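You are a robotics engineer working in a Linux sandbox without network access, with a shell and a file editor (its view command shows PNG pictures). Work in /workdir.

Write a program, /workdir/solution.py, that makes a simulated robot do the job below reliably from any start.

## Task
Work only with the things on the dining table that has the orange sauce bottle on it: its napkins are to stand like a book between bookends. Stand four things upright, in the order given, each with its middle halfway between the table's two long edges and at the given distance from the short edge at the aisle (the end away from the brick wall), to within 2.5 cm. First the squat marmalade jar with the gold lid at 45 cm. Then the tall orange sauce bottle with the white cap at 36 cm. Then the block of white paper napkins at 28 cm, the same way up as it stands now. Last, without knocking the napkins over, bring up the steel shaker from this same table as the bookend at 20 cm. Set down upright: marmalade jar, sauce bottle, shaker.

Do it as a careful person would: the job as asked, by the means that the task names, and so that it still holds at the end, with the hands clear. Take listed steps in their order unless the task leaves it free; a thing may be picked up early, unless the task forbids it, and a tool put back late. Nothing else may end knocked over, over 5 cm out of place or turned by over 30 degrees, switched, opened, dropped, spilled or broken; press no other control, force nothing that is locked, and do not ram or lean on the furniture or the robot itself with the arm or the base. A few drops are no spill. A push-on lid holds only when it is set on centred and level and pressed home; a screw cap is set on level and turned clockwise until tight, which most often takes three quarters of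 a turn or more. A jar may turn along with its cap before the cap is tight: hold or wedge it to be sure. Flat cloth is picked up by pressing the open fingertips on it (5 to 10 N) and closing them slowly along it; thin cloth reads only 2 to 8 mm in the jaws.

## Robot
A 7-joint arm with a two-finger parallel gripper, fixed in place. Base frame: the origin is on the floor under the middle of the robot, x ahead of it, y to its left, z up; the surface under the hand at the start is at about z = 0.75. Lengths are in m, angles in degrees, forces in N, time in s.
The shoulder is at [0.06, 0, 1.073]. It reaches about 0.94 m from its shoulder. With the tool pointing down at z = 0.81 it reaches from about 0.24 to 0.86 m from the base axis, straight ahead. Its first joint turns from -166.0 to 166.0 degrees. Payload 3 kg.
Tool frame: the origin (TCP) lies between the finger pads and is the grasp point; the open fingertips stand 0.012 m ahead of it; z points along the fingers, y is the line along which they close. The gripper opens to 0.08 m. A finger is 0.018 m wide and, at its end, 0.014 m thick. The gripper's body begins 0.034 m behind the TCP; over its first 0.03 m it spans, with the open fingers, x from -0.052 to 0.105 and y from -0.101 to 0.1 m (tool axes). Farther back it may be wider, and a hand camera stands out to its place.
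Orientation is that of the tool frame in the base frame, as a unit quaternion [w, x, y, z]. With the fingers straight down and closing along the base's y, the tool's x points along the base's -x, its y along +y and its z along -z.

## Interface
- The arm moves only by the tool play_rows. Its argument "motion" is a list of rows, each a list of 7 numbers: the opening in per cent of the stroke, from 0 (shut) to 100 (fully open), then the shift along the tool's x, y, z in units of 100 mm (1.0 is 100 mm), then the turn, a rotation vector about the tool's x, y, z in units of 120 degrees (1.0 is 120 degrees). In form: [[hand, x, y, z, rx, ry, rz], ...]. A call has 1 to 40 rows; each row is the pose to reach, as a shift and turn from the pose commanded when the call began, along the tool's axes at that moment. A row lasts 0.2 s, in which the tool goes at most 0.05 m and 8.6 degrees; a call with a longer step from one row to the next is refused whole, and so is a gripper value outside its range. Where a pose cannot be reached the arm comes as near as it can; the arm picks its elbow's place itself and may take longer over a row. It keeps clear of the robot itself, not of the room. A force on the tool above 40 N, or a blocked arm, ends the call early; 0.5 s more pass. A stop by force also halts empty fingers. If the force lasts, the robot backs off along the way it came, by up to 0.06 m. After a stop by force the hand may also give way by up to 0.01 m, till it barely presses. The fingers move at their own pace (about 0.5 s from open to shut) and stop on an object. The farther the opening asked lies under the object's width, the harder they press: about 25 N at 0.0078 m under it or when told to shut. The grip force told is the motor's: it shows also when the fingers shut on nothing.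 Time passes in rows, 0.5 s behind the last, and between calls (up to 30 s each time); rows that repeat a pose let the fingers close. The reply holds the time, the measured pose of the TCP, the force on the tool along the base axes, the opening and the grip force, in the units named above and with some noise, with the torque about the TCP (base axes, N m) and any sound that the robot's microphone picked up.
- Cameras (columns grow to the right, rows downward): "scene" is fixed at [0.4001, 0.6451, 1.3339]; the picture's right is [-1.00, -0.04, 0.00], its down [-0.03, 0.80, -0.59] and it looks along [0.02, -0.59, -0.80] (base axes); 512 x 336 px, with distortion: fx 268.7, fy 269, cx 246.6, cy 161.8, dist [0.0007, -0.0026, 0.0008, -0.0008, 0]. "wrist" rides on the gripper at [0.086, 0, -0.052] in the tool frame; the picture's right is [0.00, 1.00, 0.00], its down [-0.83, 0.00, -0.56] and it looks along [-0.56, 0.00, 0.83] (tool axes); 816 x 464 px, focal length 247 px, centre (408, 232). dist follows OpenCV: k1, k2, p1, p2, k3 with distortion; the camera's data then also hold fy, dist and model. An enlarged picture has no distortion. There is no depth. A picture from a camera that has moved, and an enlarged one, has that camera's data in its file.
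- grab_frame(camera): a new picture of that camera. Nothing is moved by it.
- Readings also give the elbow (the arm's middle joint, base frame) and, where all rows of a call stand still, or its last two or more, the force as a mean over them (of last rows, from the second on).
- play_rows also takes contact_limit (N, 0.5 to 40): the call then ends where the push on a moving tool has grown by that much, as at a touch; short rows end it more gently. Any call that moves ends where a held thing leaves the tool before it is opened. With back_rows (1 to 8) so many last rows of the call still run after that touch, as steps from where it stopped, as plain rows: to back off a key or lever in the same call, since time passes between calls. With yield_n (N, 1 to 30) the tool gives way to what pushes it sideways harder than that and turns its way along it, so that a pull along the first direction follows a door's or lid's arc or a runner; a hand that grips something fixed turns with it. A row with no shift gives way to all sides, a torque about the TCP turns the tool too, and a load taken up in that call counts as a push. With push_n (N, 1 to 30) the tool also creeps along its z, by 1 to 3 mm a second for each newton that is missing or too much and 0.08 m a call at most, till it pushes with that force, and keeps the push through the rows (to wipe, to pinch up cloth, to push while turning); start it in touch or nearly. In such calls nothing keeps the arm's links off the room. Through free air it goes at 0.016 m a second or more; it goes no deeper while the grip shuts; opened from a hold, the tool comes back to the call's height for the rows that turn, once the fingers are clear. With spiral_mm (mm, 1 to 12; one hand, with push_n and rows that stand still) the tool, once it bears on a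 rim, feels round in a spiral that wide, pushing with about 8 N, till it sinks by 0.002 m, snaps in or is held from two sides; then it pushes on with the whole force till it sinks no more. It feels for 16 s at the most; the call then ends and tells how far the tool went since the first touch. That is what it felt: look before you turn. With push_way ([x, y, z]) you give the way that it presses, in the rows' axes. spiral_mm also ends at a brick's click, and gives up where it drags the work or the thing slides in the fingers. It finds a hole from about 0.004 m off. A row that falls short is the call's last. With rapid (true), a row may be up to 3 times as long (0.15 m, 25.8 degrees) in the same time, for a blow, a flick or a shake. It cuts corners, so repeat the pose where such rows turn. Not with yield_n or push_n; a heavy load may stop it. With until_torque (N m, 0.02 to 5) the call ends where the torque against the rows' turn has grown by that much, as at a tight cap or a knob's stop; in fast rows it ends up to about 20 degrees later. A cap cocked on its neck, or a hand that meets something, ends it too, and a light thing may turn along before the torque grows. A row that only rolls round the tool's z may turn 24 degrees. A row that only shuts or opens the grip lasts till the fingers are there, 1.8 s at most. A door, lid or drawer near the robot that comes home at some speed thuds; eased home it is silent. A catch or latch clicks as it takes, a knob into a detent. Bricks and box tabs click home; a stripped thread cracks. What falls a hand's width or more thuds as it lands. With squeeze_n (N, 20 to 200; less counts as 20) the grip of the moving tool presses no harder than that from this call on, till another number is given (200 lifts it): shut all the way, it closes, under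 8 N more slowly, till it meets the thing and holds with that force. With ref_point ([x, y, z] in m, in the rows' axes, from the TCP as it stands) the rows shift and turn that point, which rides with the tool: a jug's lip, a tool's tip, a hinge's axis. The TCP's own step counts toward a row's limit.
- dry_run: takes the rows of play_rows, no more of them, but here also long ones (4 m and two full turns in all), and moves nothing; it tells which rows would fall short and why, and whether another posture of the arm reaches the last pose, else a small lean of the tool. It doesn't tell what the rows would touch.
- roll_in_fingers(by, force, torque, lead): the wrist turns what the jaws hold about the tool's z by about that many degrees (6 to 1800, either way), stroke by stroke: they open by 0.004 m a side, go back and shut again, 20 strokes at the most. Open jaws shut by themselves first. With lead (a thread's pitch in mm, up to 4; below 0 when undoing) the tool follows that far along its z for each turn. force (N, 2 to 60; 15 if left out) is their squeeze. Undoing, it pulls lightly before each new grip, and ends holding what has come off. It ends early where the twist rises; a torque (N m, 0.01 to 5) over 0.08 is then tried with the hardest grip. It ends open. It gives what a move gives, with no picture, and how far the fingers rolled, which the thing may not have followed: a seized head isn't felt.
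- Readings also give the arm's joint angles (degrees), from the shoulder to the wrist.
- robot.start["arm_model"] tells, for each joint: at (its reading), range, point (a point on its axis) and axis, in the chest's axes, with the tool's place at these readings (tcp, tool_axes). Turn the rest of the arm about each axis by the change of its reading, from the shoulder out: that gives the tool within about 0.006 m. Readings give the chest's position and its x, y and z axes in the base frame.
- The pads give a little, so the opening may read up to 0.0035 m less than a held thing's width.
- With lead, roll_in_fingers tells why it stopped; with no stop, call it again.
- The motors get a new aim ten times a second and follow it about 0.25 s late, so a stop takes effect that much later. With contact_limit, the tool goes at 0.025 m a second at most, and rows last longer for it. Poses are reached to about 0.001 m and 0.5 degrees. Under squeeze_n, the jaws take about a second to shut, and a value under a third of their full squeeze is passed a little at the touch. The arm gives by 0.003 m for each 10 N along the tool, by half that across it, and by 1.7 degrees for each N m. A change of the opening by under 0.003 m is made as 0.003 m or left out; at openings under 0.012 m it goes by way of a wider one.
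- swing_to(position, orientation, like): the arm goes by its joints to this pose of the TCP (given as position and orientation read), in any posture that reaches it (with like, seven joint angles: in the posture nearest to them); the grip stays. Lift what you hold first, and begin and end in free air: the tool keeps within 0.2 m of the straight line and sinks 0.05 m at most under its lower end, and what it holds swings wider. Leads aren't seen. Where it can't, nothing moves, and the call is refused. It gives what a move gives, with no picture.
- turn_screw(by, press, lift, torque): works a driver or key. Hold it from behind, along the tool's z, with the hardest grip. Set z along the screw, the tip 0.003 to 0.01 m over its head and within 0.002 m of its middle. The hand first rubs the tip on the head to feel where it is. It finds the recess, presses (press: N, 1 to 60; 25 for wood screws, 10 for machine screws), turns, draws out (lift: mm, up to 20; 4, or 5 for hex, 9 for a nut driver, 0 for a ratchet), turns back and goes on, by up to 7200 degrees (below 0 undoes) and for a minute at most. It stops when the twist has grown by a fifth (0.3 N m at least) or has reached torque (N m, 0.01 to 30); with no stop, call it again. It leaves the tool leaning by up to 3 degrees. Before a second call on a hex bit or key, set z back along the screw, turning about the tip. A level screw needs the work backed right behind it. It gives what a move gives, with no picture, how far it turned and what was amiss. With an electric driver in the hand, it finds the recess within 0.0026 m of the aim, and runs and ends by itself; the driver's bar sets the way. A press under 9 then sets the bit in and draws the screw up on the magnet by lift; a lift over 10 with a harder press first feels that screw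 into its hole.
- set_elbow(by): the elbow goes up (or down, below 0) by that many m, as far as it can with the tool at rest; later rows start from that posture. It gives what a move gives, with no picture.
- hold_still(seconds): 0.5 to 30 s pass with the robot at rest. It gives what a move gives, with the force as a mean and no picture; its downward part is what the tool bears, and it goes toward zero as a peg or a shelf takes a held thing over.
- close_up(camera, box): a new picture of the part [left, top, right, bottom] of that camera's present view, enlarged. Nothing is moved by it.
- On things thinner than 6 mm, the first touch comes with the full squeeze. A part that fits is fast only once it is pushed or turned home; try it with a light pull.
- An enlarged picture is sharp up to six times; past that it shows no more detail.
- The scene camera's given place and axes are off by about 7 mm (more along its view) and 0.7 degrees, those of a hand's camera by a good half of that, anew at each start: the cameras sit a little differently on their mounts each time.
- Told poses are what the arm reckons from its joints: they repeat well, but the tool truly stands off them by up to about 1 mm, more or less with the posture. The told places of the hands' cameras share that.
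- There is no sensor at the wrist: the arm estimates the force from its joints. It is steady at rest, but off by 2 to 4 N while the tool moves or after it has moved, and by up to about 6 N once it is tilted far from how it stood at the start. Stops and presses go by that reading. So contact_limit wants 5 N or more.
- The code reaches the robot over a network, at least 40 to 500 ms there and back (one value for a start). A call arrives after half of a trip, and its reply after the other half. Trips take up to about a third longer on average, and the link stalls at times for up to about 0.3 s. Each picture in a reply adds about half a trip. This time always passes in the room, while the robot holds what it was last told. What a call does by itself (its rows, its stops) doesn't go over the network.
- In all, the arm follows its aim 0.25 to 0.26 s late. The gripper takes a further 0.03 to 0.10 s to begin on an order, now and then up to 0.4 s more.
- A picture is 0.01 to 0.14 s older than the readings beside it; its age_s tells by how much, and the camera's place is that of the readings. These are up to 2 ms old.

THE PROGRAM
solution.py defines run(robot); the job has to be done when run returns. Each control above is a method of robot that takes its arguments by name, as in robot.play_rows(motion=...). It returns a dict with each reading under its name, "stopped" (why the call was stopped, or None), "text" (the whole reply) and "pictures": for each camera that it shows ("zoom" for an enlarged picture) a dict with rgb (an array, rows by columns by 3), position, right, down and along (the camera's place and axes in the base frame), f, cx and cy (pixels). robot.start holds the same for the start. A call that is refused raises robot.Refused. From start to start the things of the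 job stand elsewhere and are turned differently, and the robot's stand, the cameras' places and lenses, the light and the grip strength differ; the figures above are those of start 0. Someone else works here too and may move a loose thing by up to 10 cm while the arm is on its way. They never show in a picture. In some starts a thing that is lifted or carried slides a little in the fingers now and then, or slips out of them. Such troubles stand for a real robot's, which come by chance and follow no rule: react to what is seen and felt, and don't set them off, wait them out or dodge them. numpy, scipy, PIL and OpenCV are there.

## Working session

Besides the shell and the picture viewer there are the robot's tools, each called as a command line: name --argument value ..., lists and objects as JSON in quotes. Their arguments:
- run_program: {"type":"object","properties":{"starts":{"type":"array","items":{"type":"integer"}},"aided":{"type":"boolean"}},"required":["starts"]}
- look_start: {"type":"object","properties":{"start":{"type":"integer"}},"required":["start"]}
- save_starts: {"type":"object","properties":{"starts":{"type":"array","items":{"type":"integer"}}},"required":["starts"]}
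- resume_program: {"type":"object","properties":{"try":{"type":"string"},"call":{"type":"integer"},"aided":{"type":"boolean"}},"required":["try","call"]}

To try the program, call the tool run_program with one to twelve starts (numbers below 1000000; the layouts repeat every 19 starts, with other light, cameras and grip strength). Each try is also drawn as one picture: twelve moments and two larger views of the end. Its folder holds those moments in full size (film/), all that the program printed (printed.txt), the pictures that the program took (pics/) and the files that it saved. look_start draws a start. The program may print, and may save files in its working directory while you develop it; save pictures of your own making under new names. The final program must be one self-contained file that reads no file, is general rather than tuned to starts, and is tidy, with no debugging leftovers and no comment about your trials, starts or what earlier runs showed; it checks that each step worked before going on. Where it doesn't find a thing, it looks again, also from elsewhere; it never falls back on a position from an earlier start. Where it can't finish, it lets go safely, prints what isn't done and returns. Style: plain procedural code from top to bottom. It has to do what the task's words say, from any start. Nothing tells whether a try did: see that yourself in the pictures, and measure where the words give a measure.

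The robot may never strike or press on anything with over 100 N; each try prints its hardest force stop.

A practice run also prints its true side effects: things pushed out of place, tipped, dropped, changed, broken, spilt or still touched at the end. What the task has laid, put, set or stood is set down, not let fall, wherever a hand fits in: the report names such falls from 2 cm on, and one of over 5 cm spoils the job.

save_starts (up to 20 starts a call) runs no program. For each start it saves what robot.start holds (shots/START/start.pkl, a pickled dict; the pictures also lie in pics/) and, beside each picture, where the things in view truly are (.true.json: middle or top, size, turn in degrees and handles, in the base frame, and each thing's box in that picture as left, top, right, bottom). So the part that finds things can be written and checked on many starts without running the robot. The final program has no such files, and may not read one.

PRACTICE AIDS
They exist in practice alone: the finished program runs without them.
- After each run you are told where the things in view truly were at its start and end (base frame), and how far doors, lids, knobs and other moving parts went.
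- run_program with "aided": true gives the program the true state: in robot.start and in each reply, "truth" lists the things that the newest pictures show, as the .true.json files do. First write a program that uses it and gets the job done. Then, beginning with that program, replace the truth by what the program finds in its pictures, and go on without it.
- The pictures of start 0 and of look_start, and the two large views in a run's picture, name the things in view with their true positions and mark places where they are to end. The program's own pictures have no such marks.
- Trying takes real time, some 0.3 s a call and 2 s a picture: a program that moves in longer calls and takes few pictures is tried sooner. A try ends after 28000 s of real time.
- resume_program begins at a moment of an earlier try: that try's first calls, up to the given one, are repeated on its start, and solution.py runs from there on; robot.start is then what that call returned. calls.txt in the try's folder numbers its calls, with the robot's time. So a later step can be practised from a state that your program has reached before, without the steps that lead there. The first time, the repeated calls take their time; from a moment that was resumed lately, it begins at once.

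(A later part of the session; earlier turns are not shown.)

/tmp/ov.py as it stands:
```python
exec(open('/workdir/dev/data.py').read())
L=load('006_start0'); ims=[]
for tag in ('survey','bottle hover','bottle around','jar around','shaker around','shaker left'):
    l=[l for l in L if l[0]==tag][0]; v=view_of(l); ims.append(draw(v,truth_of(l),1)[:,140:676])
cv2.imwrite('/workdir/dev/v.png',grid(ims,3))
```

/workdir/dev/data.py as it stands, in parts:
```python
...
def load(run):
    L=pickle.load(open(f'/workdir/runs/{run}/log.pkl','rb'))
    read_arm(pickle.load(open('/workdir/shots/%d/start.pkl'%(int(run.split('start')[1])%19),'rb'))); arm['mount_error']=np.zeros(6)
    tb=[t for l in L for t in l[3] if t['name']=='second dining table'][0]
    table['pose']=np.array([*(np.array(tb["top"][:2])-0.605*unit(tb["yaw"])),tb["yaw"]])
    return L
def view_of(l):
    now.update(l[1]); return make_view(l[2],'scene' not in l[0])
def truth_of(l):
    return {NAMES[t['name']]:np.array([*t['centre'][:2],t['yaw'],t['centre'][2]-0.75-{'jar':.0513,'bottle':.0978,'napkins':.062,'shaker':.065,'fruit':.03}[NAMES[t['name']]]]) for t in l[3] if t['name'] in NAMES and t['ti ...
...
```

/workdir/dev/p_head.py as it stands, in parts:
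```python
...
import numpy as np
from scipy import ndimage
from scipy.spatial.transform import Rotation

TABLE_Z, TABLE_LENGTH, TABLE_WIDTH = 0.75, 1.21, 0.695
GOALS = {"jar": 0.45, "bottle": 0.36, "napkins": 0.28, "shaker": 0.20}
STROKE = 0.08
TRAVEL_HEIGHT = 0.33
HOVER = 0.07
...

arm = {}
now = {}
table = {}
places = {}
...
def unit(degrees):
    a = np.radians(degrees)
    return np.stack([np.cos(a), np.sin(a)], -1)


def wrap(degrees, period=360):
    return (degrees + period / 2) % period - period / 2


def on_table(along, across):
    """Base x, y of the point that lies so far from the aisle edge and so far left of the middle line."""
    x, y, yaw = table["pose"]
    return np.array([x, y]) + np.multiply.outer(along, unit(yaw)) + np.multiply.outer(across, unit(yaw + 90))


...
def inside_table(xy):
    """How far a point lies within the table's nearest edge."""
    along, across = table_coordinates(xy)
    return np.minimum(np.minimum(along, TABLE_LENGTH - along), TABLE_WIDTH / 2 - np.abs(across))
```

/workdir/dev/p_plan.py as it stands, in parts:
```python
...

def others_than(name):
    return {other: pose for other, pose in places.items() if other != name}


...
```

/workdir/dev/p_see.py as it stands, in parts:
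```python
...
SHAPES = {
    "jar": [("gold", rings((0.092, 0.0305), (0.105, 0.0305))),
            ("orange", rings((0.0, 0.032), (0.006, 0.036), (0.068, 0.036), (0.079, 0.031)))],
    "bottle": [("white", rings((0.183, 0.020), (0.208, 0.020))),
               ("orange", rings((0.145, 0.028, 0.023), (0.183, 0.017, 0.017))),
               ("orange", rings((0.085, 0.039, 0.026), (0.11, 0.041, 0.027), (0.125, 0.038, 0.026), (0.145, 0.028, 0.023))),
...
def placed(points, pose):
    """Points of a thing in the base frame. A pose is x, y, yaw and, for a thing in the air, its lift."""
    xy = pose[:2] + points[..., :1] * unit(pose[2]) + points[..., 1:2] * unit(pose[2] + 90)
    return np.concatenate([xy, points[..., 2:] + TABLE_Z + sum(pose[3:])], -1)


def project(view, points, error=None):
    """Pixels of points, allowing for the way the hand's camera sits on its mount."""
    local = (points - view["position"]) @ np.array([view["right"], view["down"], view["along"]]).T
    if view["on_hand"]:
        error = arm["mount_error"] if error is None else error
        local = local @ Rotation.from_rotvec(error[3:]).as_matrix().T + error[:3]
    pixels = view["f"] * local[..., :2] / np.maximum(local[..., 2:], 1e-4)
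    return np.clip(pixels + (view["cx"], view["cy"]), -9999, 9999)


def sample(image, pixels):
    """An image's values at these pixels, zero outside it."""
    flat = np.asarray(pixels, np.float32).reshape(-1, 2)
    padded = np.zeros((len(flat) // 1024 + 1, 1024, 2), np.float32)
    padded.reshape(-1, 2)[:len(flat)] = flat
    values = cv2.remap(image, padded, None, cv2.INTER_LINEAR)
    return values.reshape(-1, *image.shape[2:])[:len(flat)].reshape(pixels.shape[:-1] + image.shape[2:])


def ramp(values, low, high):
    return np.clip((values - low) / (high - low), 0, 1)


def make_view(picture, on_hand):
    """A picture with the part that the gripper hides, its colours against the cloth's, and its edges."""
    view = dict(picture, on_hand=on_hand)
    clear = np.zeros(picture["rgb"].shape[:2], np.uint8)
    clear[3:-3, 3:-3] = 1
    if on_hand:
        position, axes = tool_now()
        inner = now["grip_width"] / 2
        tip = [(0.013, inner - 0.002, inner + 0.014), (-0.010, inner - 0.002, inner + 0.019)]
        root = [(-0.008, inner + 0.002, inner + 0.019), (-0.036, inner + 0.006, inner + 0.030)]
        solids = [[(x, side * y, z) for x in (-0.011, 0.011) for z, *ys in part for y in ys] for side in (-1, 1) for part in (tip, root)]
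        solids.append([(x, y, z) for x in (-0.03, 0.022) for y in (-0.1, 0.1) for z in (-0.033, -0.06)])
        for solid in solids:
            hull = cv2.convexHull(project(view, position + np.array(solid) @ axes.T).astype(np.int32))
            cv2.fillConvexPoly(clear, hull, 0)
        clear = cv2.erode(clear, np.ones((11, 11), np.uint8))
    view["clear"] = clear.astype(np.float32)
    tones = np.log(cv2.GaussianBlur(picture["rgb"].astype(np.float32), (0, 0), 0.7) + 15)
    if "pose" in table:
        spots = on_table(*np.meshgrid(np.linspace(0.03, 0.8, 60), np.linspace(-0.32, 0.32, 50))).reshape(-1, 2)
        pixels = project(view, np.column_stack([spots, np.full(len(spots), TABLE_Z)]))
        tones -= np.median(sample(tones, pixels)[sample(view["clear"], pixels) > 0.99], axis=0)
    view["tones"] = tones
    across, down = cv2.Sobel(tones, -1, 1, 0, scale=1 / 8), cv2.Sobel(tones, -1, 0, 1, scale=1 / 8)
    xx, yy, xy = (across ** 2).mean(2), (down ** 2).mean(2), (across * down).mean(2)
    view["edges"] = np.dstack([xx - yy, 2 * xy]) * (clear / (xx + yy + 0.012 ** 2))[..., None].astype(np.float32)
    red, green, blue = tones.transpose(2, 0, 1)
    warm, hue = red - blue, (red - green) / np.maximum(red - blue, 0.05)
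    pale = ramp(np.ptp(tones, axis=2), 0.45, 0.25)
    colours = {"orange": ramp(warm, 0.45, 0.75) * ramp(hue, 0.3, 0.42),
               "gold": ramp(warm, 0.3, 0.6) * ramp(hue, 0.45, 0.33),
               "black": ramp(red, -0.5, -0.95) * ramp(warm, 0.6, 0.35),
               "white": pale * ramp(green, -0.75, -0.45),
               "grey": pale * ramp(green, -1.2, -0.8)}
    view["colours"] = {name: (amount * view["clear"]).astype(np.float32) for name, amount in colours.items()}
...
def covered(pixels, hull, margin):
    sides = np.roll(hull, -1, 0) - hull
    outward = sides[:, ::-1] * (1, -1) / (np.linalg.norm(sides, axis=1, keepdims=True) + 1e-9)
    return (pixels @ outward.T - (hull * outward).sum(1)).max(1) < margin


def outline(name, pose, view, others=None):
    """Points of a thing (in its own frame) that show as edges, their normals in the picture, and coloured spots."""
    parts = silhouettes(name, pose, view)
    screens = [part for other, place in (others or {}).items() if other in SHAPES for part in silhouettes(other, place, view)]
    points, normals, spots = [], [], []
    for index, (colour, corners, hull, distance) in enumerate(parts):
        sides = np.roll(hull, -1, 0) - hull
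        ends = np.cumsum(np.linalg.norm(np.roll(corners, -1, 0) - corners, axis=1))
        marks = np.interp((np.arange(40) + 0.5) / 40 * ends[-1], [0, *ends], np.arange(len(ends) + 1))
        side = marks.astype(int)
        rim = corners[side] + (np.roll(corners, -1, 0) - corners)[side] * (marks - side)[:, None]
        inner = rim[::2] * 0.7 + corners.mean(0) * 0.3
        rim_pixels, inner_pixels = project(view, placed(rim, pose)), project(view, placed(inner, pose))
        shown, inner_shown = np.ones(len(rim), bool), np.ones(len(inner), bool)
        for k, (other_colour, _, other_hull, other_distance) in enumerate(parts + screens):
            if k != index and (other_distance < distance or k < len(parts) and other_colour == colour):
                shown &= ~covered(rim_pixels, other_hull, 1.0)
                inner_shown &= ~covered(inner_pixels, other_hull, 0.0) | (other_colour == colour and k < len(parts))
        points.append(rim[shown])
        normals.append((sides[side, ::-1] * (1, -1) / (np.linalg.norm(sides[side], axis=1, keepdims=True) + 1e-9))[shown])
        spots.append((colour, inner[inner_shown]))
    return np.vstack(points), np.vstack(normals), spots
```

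View /workdir/dev/v.png

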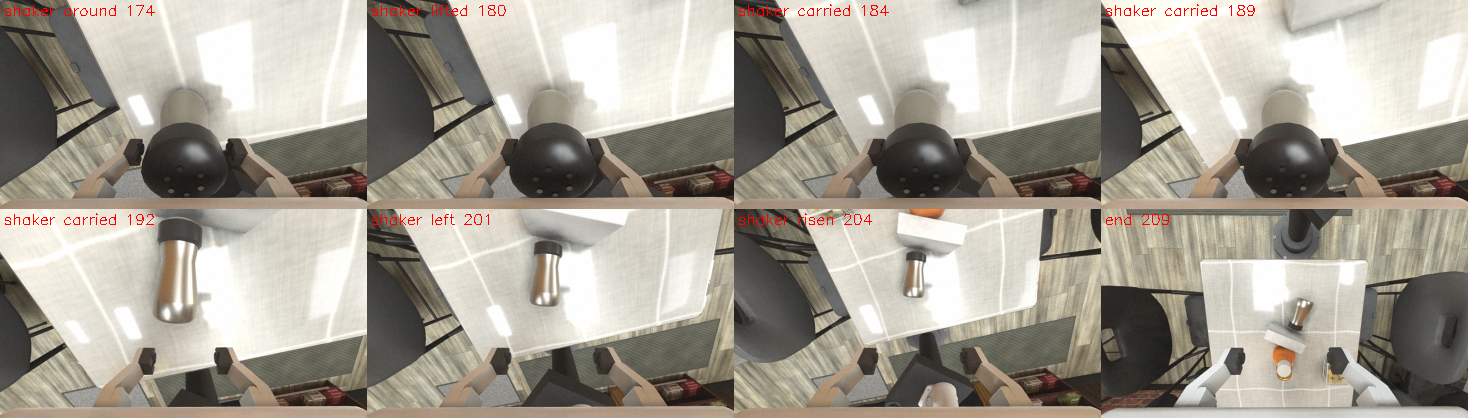

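```bash
cd /workdir && python3 - <<'E'
p=open('dev/p_see.py').read()
p=p.replace("side = marks.astype(int)","side = marks.astype(int) % len(ends)")
p=p.replace("""    return (pixels @ outward.T - (hull * outward).sum(1)).max(1) < margin""","""    return ((pixels @ outward.T - (hull * outward).sum(1)).max(1) < margin) & (len(hull) > 2)""")
p=p.replace("""    pixels = view["f"] * local[..., :2] / np.maximum(local[..., 2:], 1e-4)
    return np.clip(pixels + (view["cx"], view["cy"]), -9999, 9999)""","""    return view["f"] * local[..., :2] / np.maximum(local[..., 2:], 1e-3) + (view["cx"], view["cy"])""")
p=p.replace("""    padded.reshape(-1, 2)[:len(flat)] = flat""","""    padded.reshape(-1, 2)[:len(flat)] = np.clip(flat, -9, 9999)""")
open('dev/p_see.py','w').write(p)
E
python3 /tmp/ov.py
```

```text
(no output)
```

View /workdir/dev/v.png

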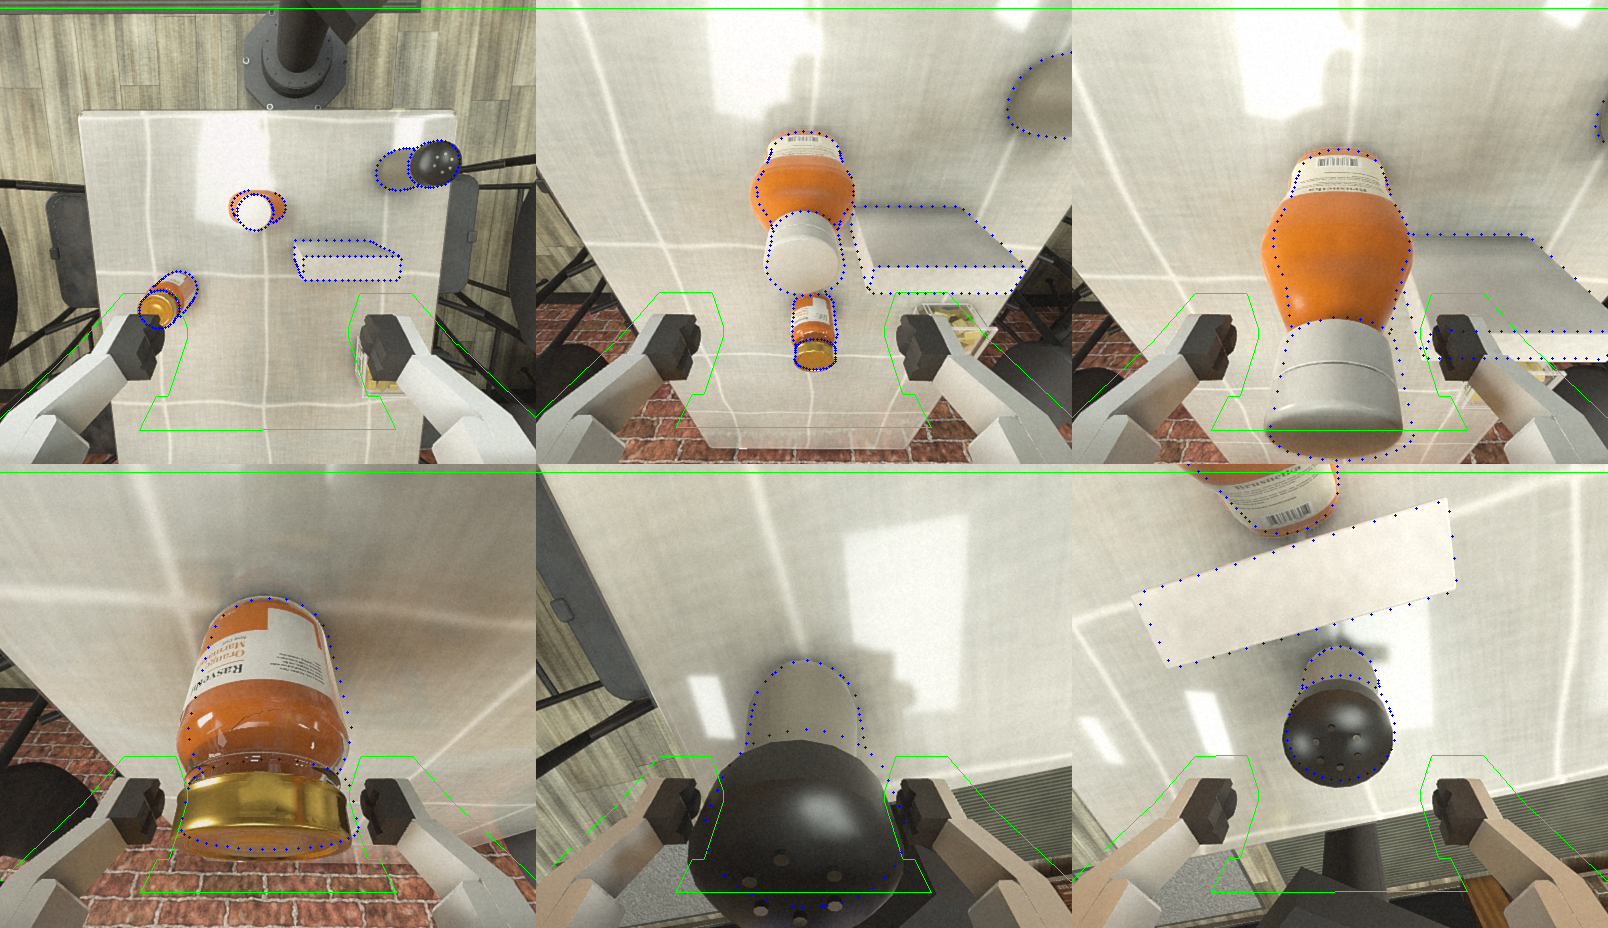

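```bash
cd /workdir && python3 - <<'E'
p=open('dev/p_see.py').read()
p=p.replace('''+ (view["cx"], view["cy"])''','''+ (view["cx"] - 0.5, view["cy"] - 0.5)''')
p=p.replace('''    xx, yy, xy = (across ** 2).mean(2), (down ** 2).mean(2), (across * down).mean(2)
    view["edges"] = np.dstack([xx - yy, 2 * xy]) * (clear / (xx + yy + 0.012 ** 2))[..., None].astype(np.float32)
''','''    xx, yy, xy = (cv2.GaussianBlur(product.mean(2), (0, 0), 0.8) for product in (across ** 2, down ** 2, across * down))
    view["edges"] = [np.maximum(0, cos * (xx - yy) + 2 * sin * xy) * view["clear"] / (xx + yy + 0.009 ** 2)
                     for cos, sin in unit(np.arange(8) * 45).tolist()]
    view["spread"] = {}
''')
p=p.replace("tip = [(0.013, inner - 0.002, inner + 0.014), (-0.010, inner - 0.002, inner + 0.019)]","tip = [(0.012, inner, inner + 0.013), (-0.009, inner, inner + 0.016)]")
p=p.replace("root = [(-0.008, inner + 0.002, inner + 0.019), (-0.036, inner + 0.006, inner + 0.030)]","root = [(-0.008, inner + 0.005, inner + 0.016), (-0.036, inner + 0.008, inner + 0.028)]")
p=p.replace("for x in (-0.011, 0.011) for z","for x in (-0.010, 0.010) for z")
p=p.replace("for x in (-0.03, 0.022) for y in (-0.1, 0.1) for z in (-0.033, -0.06)","for x in (-0.02, 0.02) for y in (-0.1, 0.1) for z in (-0.035, -0.06)")
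open('dev/p_see.py','w').write(p)
E
cat > dev/p_find.py <<'E'

def spread_edges(view, radius):
    """For each of eight directions, the strongest edge within so many pixels."""
    if radius not in view["spread"]:
        disc = cv2.getStructuringElement(cv2.MORPH_ELLIPSE, (2 * radius + 1,) * 2)
        view["spread"][radius] = np.array([cv2.dilate(edges, disc) * view["clear"] for edges in view["edges"]])
    return view["spread"][radius]


def match(name, pose, views, shifts=np.zeros((1, 3)), slack=0.001, others=None):
    """How well the views show a thing's edges and colours (0 to 1) at a pose, for each shift of that pose."""
    edge, edge_count, colour, colour_count = np.zeros((4, len(shifts)))
    for view in views:
        points, normals, spots = outline(name, pose, view, others)
        rows, columns = view["clear"].shape
        distance = np.linalg.norm(placed(SHAPES[name][0][1].mean(0), pose) - view["position"])
        edges = spread_edges(view, min(12, int(slack * view["f"] / distance + 1)))
        x, y = np.moveaxis(np.clip(project(view, placed(points, pose) + shifts[:, None]) + 0.5, 0, (columns - 1, rows - 1)).astype(int), -1, 0)
        direction = np.round(np.arctan2(normals[:, 1], normals[:, 0]) * 8 / np.pi).astype(int) % 8
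        edge += edges[direction, y, x].sum(1)
        edge_count += view["clear"][y, x].sum(1)
        for shade, inner in spots:
            pixels = project(view, placed(inner, pose) + shifts[:, None])
            colour += sample(view["colours"][shade], pixels).sum(1)
            colour_count += sample(view["clear"], pixels).sum(1)
    return edge / np.maximum(edge_count, 30) * ramp(colour / np.maximum(colour_count, 10), 0.15, 0.7)


def table_outline(pose):
    """Points on the aisle edge and the long edges in the table's frame, and the way out across each."""
    along, across = np.linspace(0.03, 0.8, 60), np.linspace(-0.31, 0.31, 60)
    points = [(0, v, 0) for v in across] + [(u, side * TABLE_WIDTH / 2, 0) for side in (-1, 1) for u in along]
    return np.array(points), np.repeat([(-1.0, 0, 0), (0, -1, 0), (0, 1, 0)], 60, axis=0)


def edge_marks(name, pose, view, reach, others):
    """Outline points of a thing, with the line in the picture on which each one's edge is found, and a weight."""
    if name == "table":
        points, outward = table_outline(pose)
        sides = project(view, placed(points + 0.002 * outward[:, [1, 0, 2]] * (-1, 1, 0), pose)) - project(view, placed(points, pose))
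        normals = sides[:, ::-1] * (1, -1) / np.linalg.norm(sides, axis=1, keepdims=True)
    else:
        points, normals, _ = outline(name, pose, view, others)
    pixels = project(view, placed(points, pose))
    scale = view["f"] / np.linalg.norm(placed(points, pose) - view["position"], axis=1)
    steps = np.linspace(-1, 1, 41) * (2 + reach * scale[:, None])
    line = pixels[:, None] + steps[..., None] * normals[:, None]
    jump = sum(sample(view["tones"], line + normals[:, None] + k * normals[:, None, ::-1] * (1, -1))
               - sample(view["tones"], line - normals[:, None] + k * normals[:, None, ::-1] * (1, -1)) for k in (-1, 0, 1))
    jump = np.linalg.norm(jump, axis=2) / 3
    peak = (jump >= np.roll(jump, 1, 1)) & (jump >= np.roll(jump, -1, 1))
    peak[:, [0, -1]] = False
    best = np.argmax(peak * np.sqrt(jump) * np.exp(-np.linspace(-1, 1, 41) ** 2), axis=1)
    each = np.arange(len(points))
    weight = peak[each, best] * ramp(jump[each, best], 0.02, 0.12) * (sample(view["clear"], line).min(1) > 0.99)
    keep = weight > 0
    weight /= np.hypot(0.5, 0.0006 * scale)
    return points[keep], normals[keep], (line[each, best] * normals).sum(1)[keep], weight[keep]


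def refine(poses, views, reaches=(0.006, 0.003, 0.002), calibrate=False, others=None):
    """Fit the things' outlines to the edges in the views; with calibrate also the hand camera's error."""
    names = list(poses)
    for reach in reaches:
        marks = [(name, view, *edge_marks(name, poses[name], view, reach, {**others_than(name, others or {}), **others_than(name, poses)}))
                 for name in names for view in views]

        def unpack(change):
            moved = {name: poses[name] + np.resize([*change[3 * i:3 * i + 3] * (0.001, 0.001, 1), 0], len(poses[name])) for i, name in enumerate(names)}
            return moved, arm["mount_error"] + (0.001 * change[-6:] if calibrate else 0)

        def misfit(change):
            moved, error = unpack(change)
            return np.concatenate([weight * ((project(view, placed(points, moved[name]), error) * normals).sum(1) - found)
                                   for name, view, points, normals, found, weight in marks]
                                  + [0.02 * change, error / np.repeat([0.002, 0.004], 3)])

        change = least_squares(misfit, np.zeros(3 * len(names) + 6 * calibrate), loss="cauchy", max_nfev=12).x
        moved, arm["mount_error"] = unpack(change)
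        poses = {name: np.array([*pose[:2], poses[name][2], *pose[3:]]) if name in ROUND else pose for name, pose in moved.items()}
    return poses


def search(name, views, centres, yaws, span, step, others=None):
    """The best match for a thing within a span round any of the centres. Returns its pose and how well it matches."""
    ticks = np.arange(-span, span + step / 2, step)
    shifts = np.array([(x, y, 0) for x in ticks for y in ticks])
    candidates = []
    for centre in centres:
        for yaw in yaws:
            pose = np.array([*centre, yaw])
            scores = match(name, pose, views, shifts, 0.7 * step) * (inside_table(centre + shifts[:, :2]) > 0.01)
            candidates.append((scores.max(), pose + shifts[scores.argmax()]))
    fits = [refine({name: pose}, views, others=others)[name] for _, pose in sorted(candidates, key=lambda entry: -entry[0])[:4]]
    scores = [match(name, pose, views, others=others)[0] for pose in fits]
    return fits[np.argmax(scores)], max(scores)


def search_near(name, views, pose, span=0.024, others=None):
    yaws = [pose[2]] if name in ROUND else pose[2] + np.array([-7, 0, 7])
    return search(name, views, [pose[:2]], yaws, span, 0.003, others)


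def search_table(name, views, others=None):
    centres = on_table(*np.meshgrid(np.arange(0.08, 0.75, 0.15), np.arange(-0.3, 0.31, 0.15))).reshape(-1, 2)
    yaws = {"bottle": np.arange(0, 180, 45), "napkins": np.arange(0, 180, 7.5)}.get(name, [0] if name in ROUND else np.arange(0, 360, 12))
    return search(name, views, centres, table["pose"][2] + np.array(yaws), 0.075, 0.0075, others)


def find_table(views):
    """Place a pale rectangle of the table's size, with something orange on it, in the views. Returns its match."""
    cell = 0.01
    ticks = np.arange(-1.8, 1.8, cell)
    length, width = round(TABLE_LENGTH / cell), round(TABLE_WIDTH / cell)
    best = (-np.inf,)
    for yaw in np.arange(-90, 90, 1.5):
        points = placed(np.dstack([*np.meshgrid(ticks + 0.6, ticks), np.zeros((len(ticks),) * 2)]), np.array([0, 0, yaw]))
        rising, orange, brick = np.zeros((2,) + points.shape[:2], np.float32), 0, 0
        for view in views:
            pixels = project(view, points)
            seen, tones = sample(view["clear"], pixels), sample(view["tones"], pixels)
            pale = tones.min(2) - np.ptp(tones, axis=2)
            for axis in (0, 1):
                step = np.clip(np.roll(pale, -1, axis) - np.roll(pale, 1, axis), -0.3, 0.3)
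                rising[axis] += step * np.roll(seen, -1, axis) * np.roll(seen, 1, axis)
            orange = orange + sample(view["colours"]["orange"], pixels)
            brick = brick + seen * (tones[..., 0] - tones[..., 1] > 0.25)
        long_edges, short_edges = cv2.blur(rising[0], (length, 1)) * length, cv2.blur(rising[1], (1, width)) * width
        score = (np.roll(long_edges, width // 2, 0) - np.roll(long_edges, -(width // 2), 0)
                 + np.roll(short_edges, length // 2, 1) - np.roll(short_edges, -(length // 2), 1))
        score *= cv2.blur(orange, (length, width)) * length * width > 20
        row, column = np.unravel_index(score.argmax(), score.shape)
        if score[row, column] > best[0]:
            ends = cv2.blur(brick.astype(np.float32), (21, width))[row, np.clip([column - length // 2 - 12, column + length // 2 + 12], 0, len(ticks) - 1)]
            best = (score[row, column], points[row, column, :2], yaw, ends)
    score, middle, yaw, (brick_before, brick_behind) = best
    if brick_before - brick_behind - 0.1 * np.sign(middle @ unit(yaw)) > 0:
        yaw += 180
    table["pose"] = np.array([*(middle - TABLE_LENGTH / 2 * unit(yaw)), yaw])
    return score

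E
python3 - <<'E'
h=open('/workdir/dev/p_head.py').read()
h=h.replace("from scipy import ndimage\n","from scipy.optimize import least_squares\n").replace("STROKE = 0.08\n",'ROUND = ("jar", "shaker")\nSTROKE = 0.08\n')
h=h.replace("arm = {}",'arm = {"mount_error": np.zeros(6)}')
open('/workdir/dev/p_head.py','w').write(h)
p=open('/workdir/dev/p_plan.py').read()
p=p.replace('''def others_than(name):
    return {other: pose for other, pose in places.items() if other != name}''','''def others_than(name, things=places):
    return {other: pose for other, pose in things.items() if other != name}''')
open('/workdir/dev/p_plan.py','w').write(p)
E
cat > /tmp/t1.py <<'E'
exec(open('/workdir/dev/data.py').read())
for run in sys.argv[1:]:
    L=load(run); true_table=table.pop('pose'); T={}
    for l in L[:6]: T.update(truth_of(l))
    t=time.time(); sc=find_table([view_of(l) for l in L[:3]]); 
    def terr():
        d=table['pose']-true_table; return np.array([1000*d[:2]@unit(true_table[2]),1000*d[:2]@unit(true_table[2]+90),d[2]]).round(1)
    print(run,'table',round(sc),terr(),'%.1fs'%(time.time()-t),end=' ')
    views=[view_of(l) for l in L[3:6]]
    table['pose']=refine({'table':table['pose']},views,(0.03,0.015,0.008))['table']; print(terr(),end=' ')
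    P={};S={}; t=time.time()
    for n in GOALS: P[n],S[n]=search_table(n,views)
    print('%.1fs'%(time.time()-t))
    def errs(): return ' '.join('%s %s %.2f'%(n[0],np.r_[1000*(P[n]-T[n][:3])[:2],0 if n in ROUND else wrap(P[n][2]-T[n][2],180)].round(1),match(n,P[n],views,others=others_than(n,P))[0]) for n in P)
    print('   ',errs())
    P=refine(P,views,(0.006,0.004,0.003,0.002),calibrate=True)
    table['pose']=refine({'table':table['pose']},views,(0.008,0.008))['table']
    print('   ',errs(),'\n   ',(1000*arm['mount_error']).round(1),terr())
E
python3 /tmp/t1.py 006_start0 006_start5 006_start6 006_start16 006_start2 006_start10 005_start1
```

```text
006_start0 table 166 [-9.6  0.2  0. ] 7.1s [-4.5  0.2  0. ] 7.8s
    j [ 0.8 -2.2  0. ] 0.68 b [ 0.4 -1.2  5.4] 0.82 n [ 1.1 -0.5  0.2] 0.83 s [-2.1  2.4  0. ] 0.81
    j [4.2 2.6 0. ] 0.66 b [ 1.2 -3.8  2.2] 0.86 n [-3.2 -3.4  1.5] 0.87 s [-6.3 -6.6  0. ] 0.89 
    [ 1.8  1.   1.4 -4.  -1.9 25.7] [ -6.8 -10.9   1.3]
006_start5 table 135 [-10.   0.   0.] 6.9s [-2.7  2.2 -0.3] 7.1s
    j [-0.2 -4.9  0. ] 0.73 b [ 1.8  6.2 -4.2] 0.78 n [ 4.4 -1.5 -3. ] 0.70 s [7.4 3.1 0. ] 0.70
    j [ 2.4 -0.4  0. ] 0.87 b [ 4.6 -3.   4.4] 0.85 n [-2.7 -0.7  1.1] 0.83 s [-6.2 -2.1  0. ] 0.89 
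    [ 3.2  4.9  1.8 -1.5 -1.4 32.1] [-3.9 -7.9  1.4]
006_start6 table 122 [ -9.2 -10.9   1.5] 7.1s [-4.1 -0.5  0.2] 7.5s
    j [-5.2  0.4  0. ] 0.56 b [-0.   0.2 -1.4] 0.77 n [-2.2  0.2 -0.3] 0.86 s [-0.8 -2.2  0. ] 0.83
    j [4.7 5.9 0. ] 0.64 b [ 6.7 -4.7 -2.8] 0.84 n [ 1.8 -2.2  2.1] 0.91 s [ -6.6 -11.5   0. ] 0.86 
    [  6.4  -0.9   8.   -0.4 -10.7  34.7] [ -6.4 -13.5   2.1]
006_start16 table 237 [-10.4 -10.    0. ] 6.6s [-2.2  1.2 -0. ] 6.7s
    j [1.3 3.4 0. ] 0.84 b [  4.4 -15.3 -54.4] 0.33 n [ 1.   0.5 -0.3] 0.84 s [ 2.1 -1.4  0. ] 0.79
    j [3.1 0.1 0. ] 0.86 b [  8.4 -17.3 -59.3] 0.36 n [-1.4 -2.4  1.4] 0.86 s [-3.1 -7.5  0. ] 0.89 
    [ 3.3  0.   2.3 -8.8 -1.7 28.4] [-4.6 -9.6  1.5]
006_start2 table 163 [-9.6  0.2  0. ] 6.3s [-0.1  2.   0.1] 6.7s
    j [-0.1  1.   0. ] 0.84 b [-0.6  3.8  4.8] 0.77 n [-0.1 -0.8 -0.9] 0.81 s [ 2.1 -0.4  0. ] 0.86
    j [0.7 0.2 0. ] 0.87 b [4.1 0.4 4.5] 0.79 n [-2.8 -2.4  1.1] 0.84 s [-4.4 -5.2  0. ] 0.88 
    [ 3.7  0.7  7.9 -3.5 -0.9 17.4] [-5.6 -7.1  1.4]
006_start10 table 163 [-10.2  -9.8   0. ] 6.2s [-0.1 -4.7  0.6] 6.5s
    j [ 0.5 -0.2  0. ] 0.83 b [-0.6  2.2 -1.7] 0.82 n [ 2.4 -2.1  0.2] 0.86 s [5.6 1.6 0. ] 0.82
    j [2.7 2.3 0. ] 0.87 b [ 2.8 -0.  -7.5] 0.82 n [-1.7  0.3  1.1] 0.89 s [-5.2 -3.2  0. ] 0.89 
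    [ 0.6  2.  10.5 -6.6  0.4 15.7] [ -7.5 -11.4   0.8]
005_start1 table 244 [-10.2   0.7   0. ] 6.2s [-3.  -1.3  0. ] 6.7s
    j [-0.  -0.4  0. ] 0.80 b [ 1.9 -2.7 -1.6] 0.82 n [ 1.6 -1.5  1.1] 0.78 s [-0.2 -0.6  0. ] 0.88
    j [5.9 7.7 0. ] 0.84 b [8.8 4.3 8.8] 0.83 n [-5.7 -6.9  2.5] 0.79 s [ -2.7 -14.7   0. ] 0.87 
    [ 6.4 -2.3  3.2 -3.8 -7.6 47.4] [ -3.4 -15.7   2.5]
```

```bash
cd /workdir; ls; ls dev runs; cat dev/p_head.py dev/p_arm.py
```

```text
dev
pics
runs
shots
solution.py
start0
dev:
data.py
exp1.py
exp2.py
kin.py
lib0.py
p_aided.py
p_arm.py
p_find.py
p_head.py
p_plan.py
p_see.py
sc_a.png
sc_b.png
v.png
v2.png
wr_a.png
wr_b.png

runs:
002_start5
003_start0
004_start13
005_start0
005_start1
005_start5
006_start0
006_start10
006_start16
006_start2
006_start5
006_start6
"""Stand jar, sauce bottle, napkins and shaker in a row on the table's middle line."""
from collections import namedtuple

import cv2
import numpy as np
from scipy.optimize import least_squares
from scipy.spatial.transform import Rotation

TABLE_Z, TABLE_LENGTH, TABLE_WIDTH = 0.75, 1.21, 0.695
GOALS = {"jar": 0.45, "bottle": 0.36, "napkins": 0.28, "shaker": 0.20}
ROUND = ("jar", "shaker")
STROKE = 0.08
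TRAVEL_HEIGHT = 0.33
HOVER = 0.07
CARRY = 0.03

# The room that a thing takes, as upright prisms: half length, half width, corner radius, top.
PRISMS = {
    "jar": [(0.036, 0.036, 0.036, 0.090), (0.031, 0.031, 0.031, 0.106)],
    "bottle": [(0.041, 0.027, 0.022, 0.135), (0.033, 0.024, 0.022, 0.160), (0.024, 0.024, 0.024, 0.210)],
    "napkins": [(0.0735, 0.0185, 0.0, 0.124)],
    "shaker": [(0.037, 0.037, 0.037, 0.060), (0.033, 0.033, 0.033, 0.130)],
    "fruit": [(0.075, 0.075, 0.075, 0.065)],
}
# How a thing is held: its top, how far its rim reaches from the TCP towards the hand, the lowest
# height for the TCP, the TCP's offset from its middle, its width in the jaws, the tool's tilts.
Hold = namedtuple("Hold", "top rim lowest offset width tilts")
HOLDS = {
    "jar": Hold(0.106, 0.031, 0.097, 0.0, 0.0605, (0, 15, 30, 40, -15, -30)),
    "bottle": Hold(0.209, 0.020, 0.180, 0.0, 0.0395, (0, 15, 25, -15, -25)),
    "napkins": Hold(0.124, 0.0175, 0.100, 0.056, 0.033, (40, 50, 60)),
    "shaker": Hold(0.130, 0.020, 0.107, 0.0, 0.0635, (0, 15, 30, -15, -30)),
}

arm = {"mount_error": np.zeros(6)}
now = {}
table = {}
places = {}


class Trouble(Exception):
    """A step did not go as planned."""


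def unit(degrees):
    a = np.radians(degrees)
    return np.stack([np.cos(a), np.sin(a)], -1)


def wrap(degrees, period=360):
    return (degrees + period / 2) % period - period / 2


def on_table(along, across):
    """Base x, y of the point that lies so far from the aisle edge and so far left of the middle line."""
    x, y, yaw = table["pose"]
    return np.array([x, y]) + np.multiply.outer(along, unit(yaw)) + np.multiply.outer(across, unit(yaw + 90))


def table_coordinates(xy):
    x, y, yaw = table["pose"]
    offset = np.asarray(xy)[..., :2] - (x, y)
    return offset @ unit(yaw), offset @ unit(yaw + 90)


def inside_table(xy):
    """How far a point lies within the table's nearest edge."""
    along, across = table_coordinates(xy)
    return np.minimum(np.minimum(along, TABLE_LENGTH - along), TABLE_WIDTH / 2 - np.abs(across))


# ---------------------------------------------------------------- the arm
# A stance of the tool is x, y, height over the table, heading of its camera side, tilt towards that side.

def tool_frames(stances):
    stances = np.atleast_2d(stances)
    turn = Rotation.from_euler("ZY", stances[:, 3:5] * (1, -1), degrees=True).as_matrix()
    return stances[:, :3] + (0, 0, TABLE_Z), turn @ np.diag([1.0, -1, -1])


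def heading_of(axes):
    return np.degrees(np.arctan2(axes[..., 0, 1], -axes[..., 1, 1]))


def tool_now():
    w, x, y, z = now["orientation"]
    return np.array(now["position"]), Rotation.from_quat([x, y, z, w]).as_matrix()


def stance_now():
    position, axes = tool_now()
    return np.array([*(position - (0, 0, TABLE_Z)), heading_of(axes), np.degrees(np.arctan2(axes[2, 0], -axes[2, 2]))])


def read_arm(start):
    arm.update({key: np.array(start["arm_model"][key], float)
                for key in ("at", "range", "point", "axis", "tcp", "tool_axes")})
    arm["axis"] /= np.linalg.norm(arm["axis"], axis=1, keepdims=True)
    arm["chest"] = np.array(start["chest position"])
    now.update(start, opening=STROKE)
    position, axes = tool_now()
    arm["camera"] = (start["pictures"]["wrist"]["position"] - position) @ axes


def forward(joints):
    """Position and axes of the tool, and a point and the axis of each joint."""
    turn, shift = np.tile(np.eye(3), (len(joints), 1, 1)), arm["chest"]
    points, axes = [], []
    for j, (point, axis) in enumerate(zip(arm["point"], arm["axis"])):
        points.append(turn @ point + shift)
        axes.append(turn @ axis)
        turn = turn @ Rotation.from_rotvec(np.outer(joints[:, j] - arm["at"][j], axis), degrees=True).as_matrix()
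        shift = points[-1] - turn @ point
    return turn @ arm["tcp"] + shift, turn @ arm["tool_axes"].T, np.stack(points, 1), np.stack(axes, 1)


def postures(stances):
    """Elbow-up joint angles for each stance, and whether they reach it with room to spare."""
    position, axes = tool_frames(stances)
    wrist = position - 0.2 * axes[:, :, 2] - arm["chest"] - arm["point"][0]
    low, high = arm["range"][:, 0] + 6, arm["range"][:, 1] - 6
    low[3] = 45
    joints = np.tile([0.0, 10, 0, 110, 0, 60, 0], (len(position), 1))
    joints[:, 0] = np.degrees(np.arctan2(wrist[:, 1], wrist[:, 0]))
    joints[:, 6] = 135 - (heading_of(axes) - joints[:, 0] - 45) % 360
    for i in range(45):
        joints = np.clip(joints, low, high)
        at, turn, points, spins = forward(joints)
        error = np.hstack([position - at, 0.2 * Rotation.from_matrix(axes @ turn.transpose(0, 2, 1)).as_rotvec()])
        slopes = np.concatenate([np.cross(spins, at[:, None] - points), 0.2 * spins], 2)
        step = np.zeros_like(joints)
        step[:, 2] = -0.3 * np.radians(joints[:, 2]) * (i < 30)
        rest = error - np.einsum("nj,njk->nk", step, slopes)
        step += (slopes @ np.linalg.solve(slopes.transpose(0, 2, 1) @ slopes + 4e-4 * np.eye(6), rest[..., None]))[..., 0]
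        joints = joints + np.degrees(step) * 0.3 / np.maximum(0.3, np.abs(step).max(1, keepdims=True))
    return np.clip(joints, low, high), np.linalg.norm(error, axis=1) < 0.001


def follow(robot, stances, **options):
    """Play stances as rows. Returns why the arm stopped early, or None."""
    for first in range(0, len(stances), 38):
        position, axes = tool_now()
        targets, turns = tool_frames(stances[first:first + 38])
        rows = np.column_stack([np.full(len(targets), 100 * now["opening"] / STROKE), (targets - position) @ axes / 0.1,
                                Rotation.from_matrix(axes.T @ turns).as_rotvec(degrees=True) / 120]).tolist()
        now.update(robot.play_rows(motion=rows + rows[-1:], **options))
        if now["stopped"]:
            return now["stopped"]
    return None


def eased(path, speed):
    """Rows along a path of stances that start and end softly."""
    steps = np.diff(path, axis=0)
    seconds = np.maximum(np.linalg.norm(steps[:, :3], axis=1) / speed, np.linalg.norm(steps[:, 3:], axis=1) / 25)
    clock = np.concatenate([[0], np.cumsum(seconds + 1e-6)])
    count = int(clock[-1] / 0.2) + 4
    pace = np.minimum(np.minimum(np.arange(1, count + 1), np.arange(count, 0, -1)), 4)
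    moments = np.cumsum(pace) / pace.sum() * clock[-1]
    return np.column_stack([np.interp(moments, clock, column) for column in path.T])


def glide(robot, stance, speed=0.12, **options):
    start = stance_now()
    start[3] = stance[3] + wrap(start[3] - stance[3])
    return follow(robot, eased(np.array([start, stance]), speed), **options)


def raised(stance, by):
    return stance + np.array([0, 0, by, 0, 0])


def rise(robot):
    stance = stance_now()
    if stance[2] < TRAVEL_HEIGHT - 0.01:
        glide(robot, raised(stance, TRAVEL_HEIGHT - stance[2]))


def travel(robot, stance):
    """Bring the empty hand to a stance by way of the free air over the things."""
    rise(robot)
    above = raised(stance, max(0, TRAVEL_HEIGHT - stance[2]))
    position, axes = tool_frames(above)
    x, y, z, w = Rotation.from_matrix(axes[0]).as_quat().tolist()
    try:
        now.update(robot.swing_to(position=position[0].tolist(), orientation=[w, x, y, z],
                                  like=postures(above)[0][0].tolist()))
    except robot.Refused as refusal:
        raise Trouble(f"the arm cannot swing there ({refusal})")
    if now["stopped"]:
        raise Trouble(f"the arm was stopped on its way ({now['stopped']})")


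def set_fingers(robot, opening):
    now["opening"] = opening
    now.update(robot.play_rows(motion=[[100 * opening / STROKE, 0, 0, 0, 0, 0, 0]] * 3))
```

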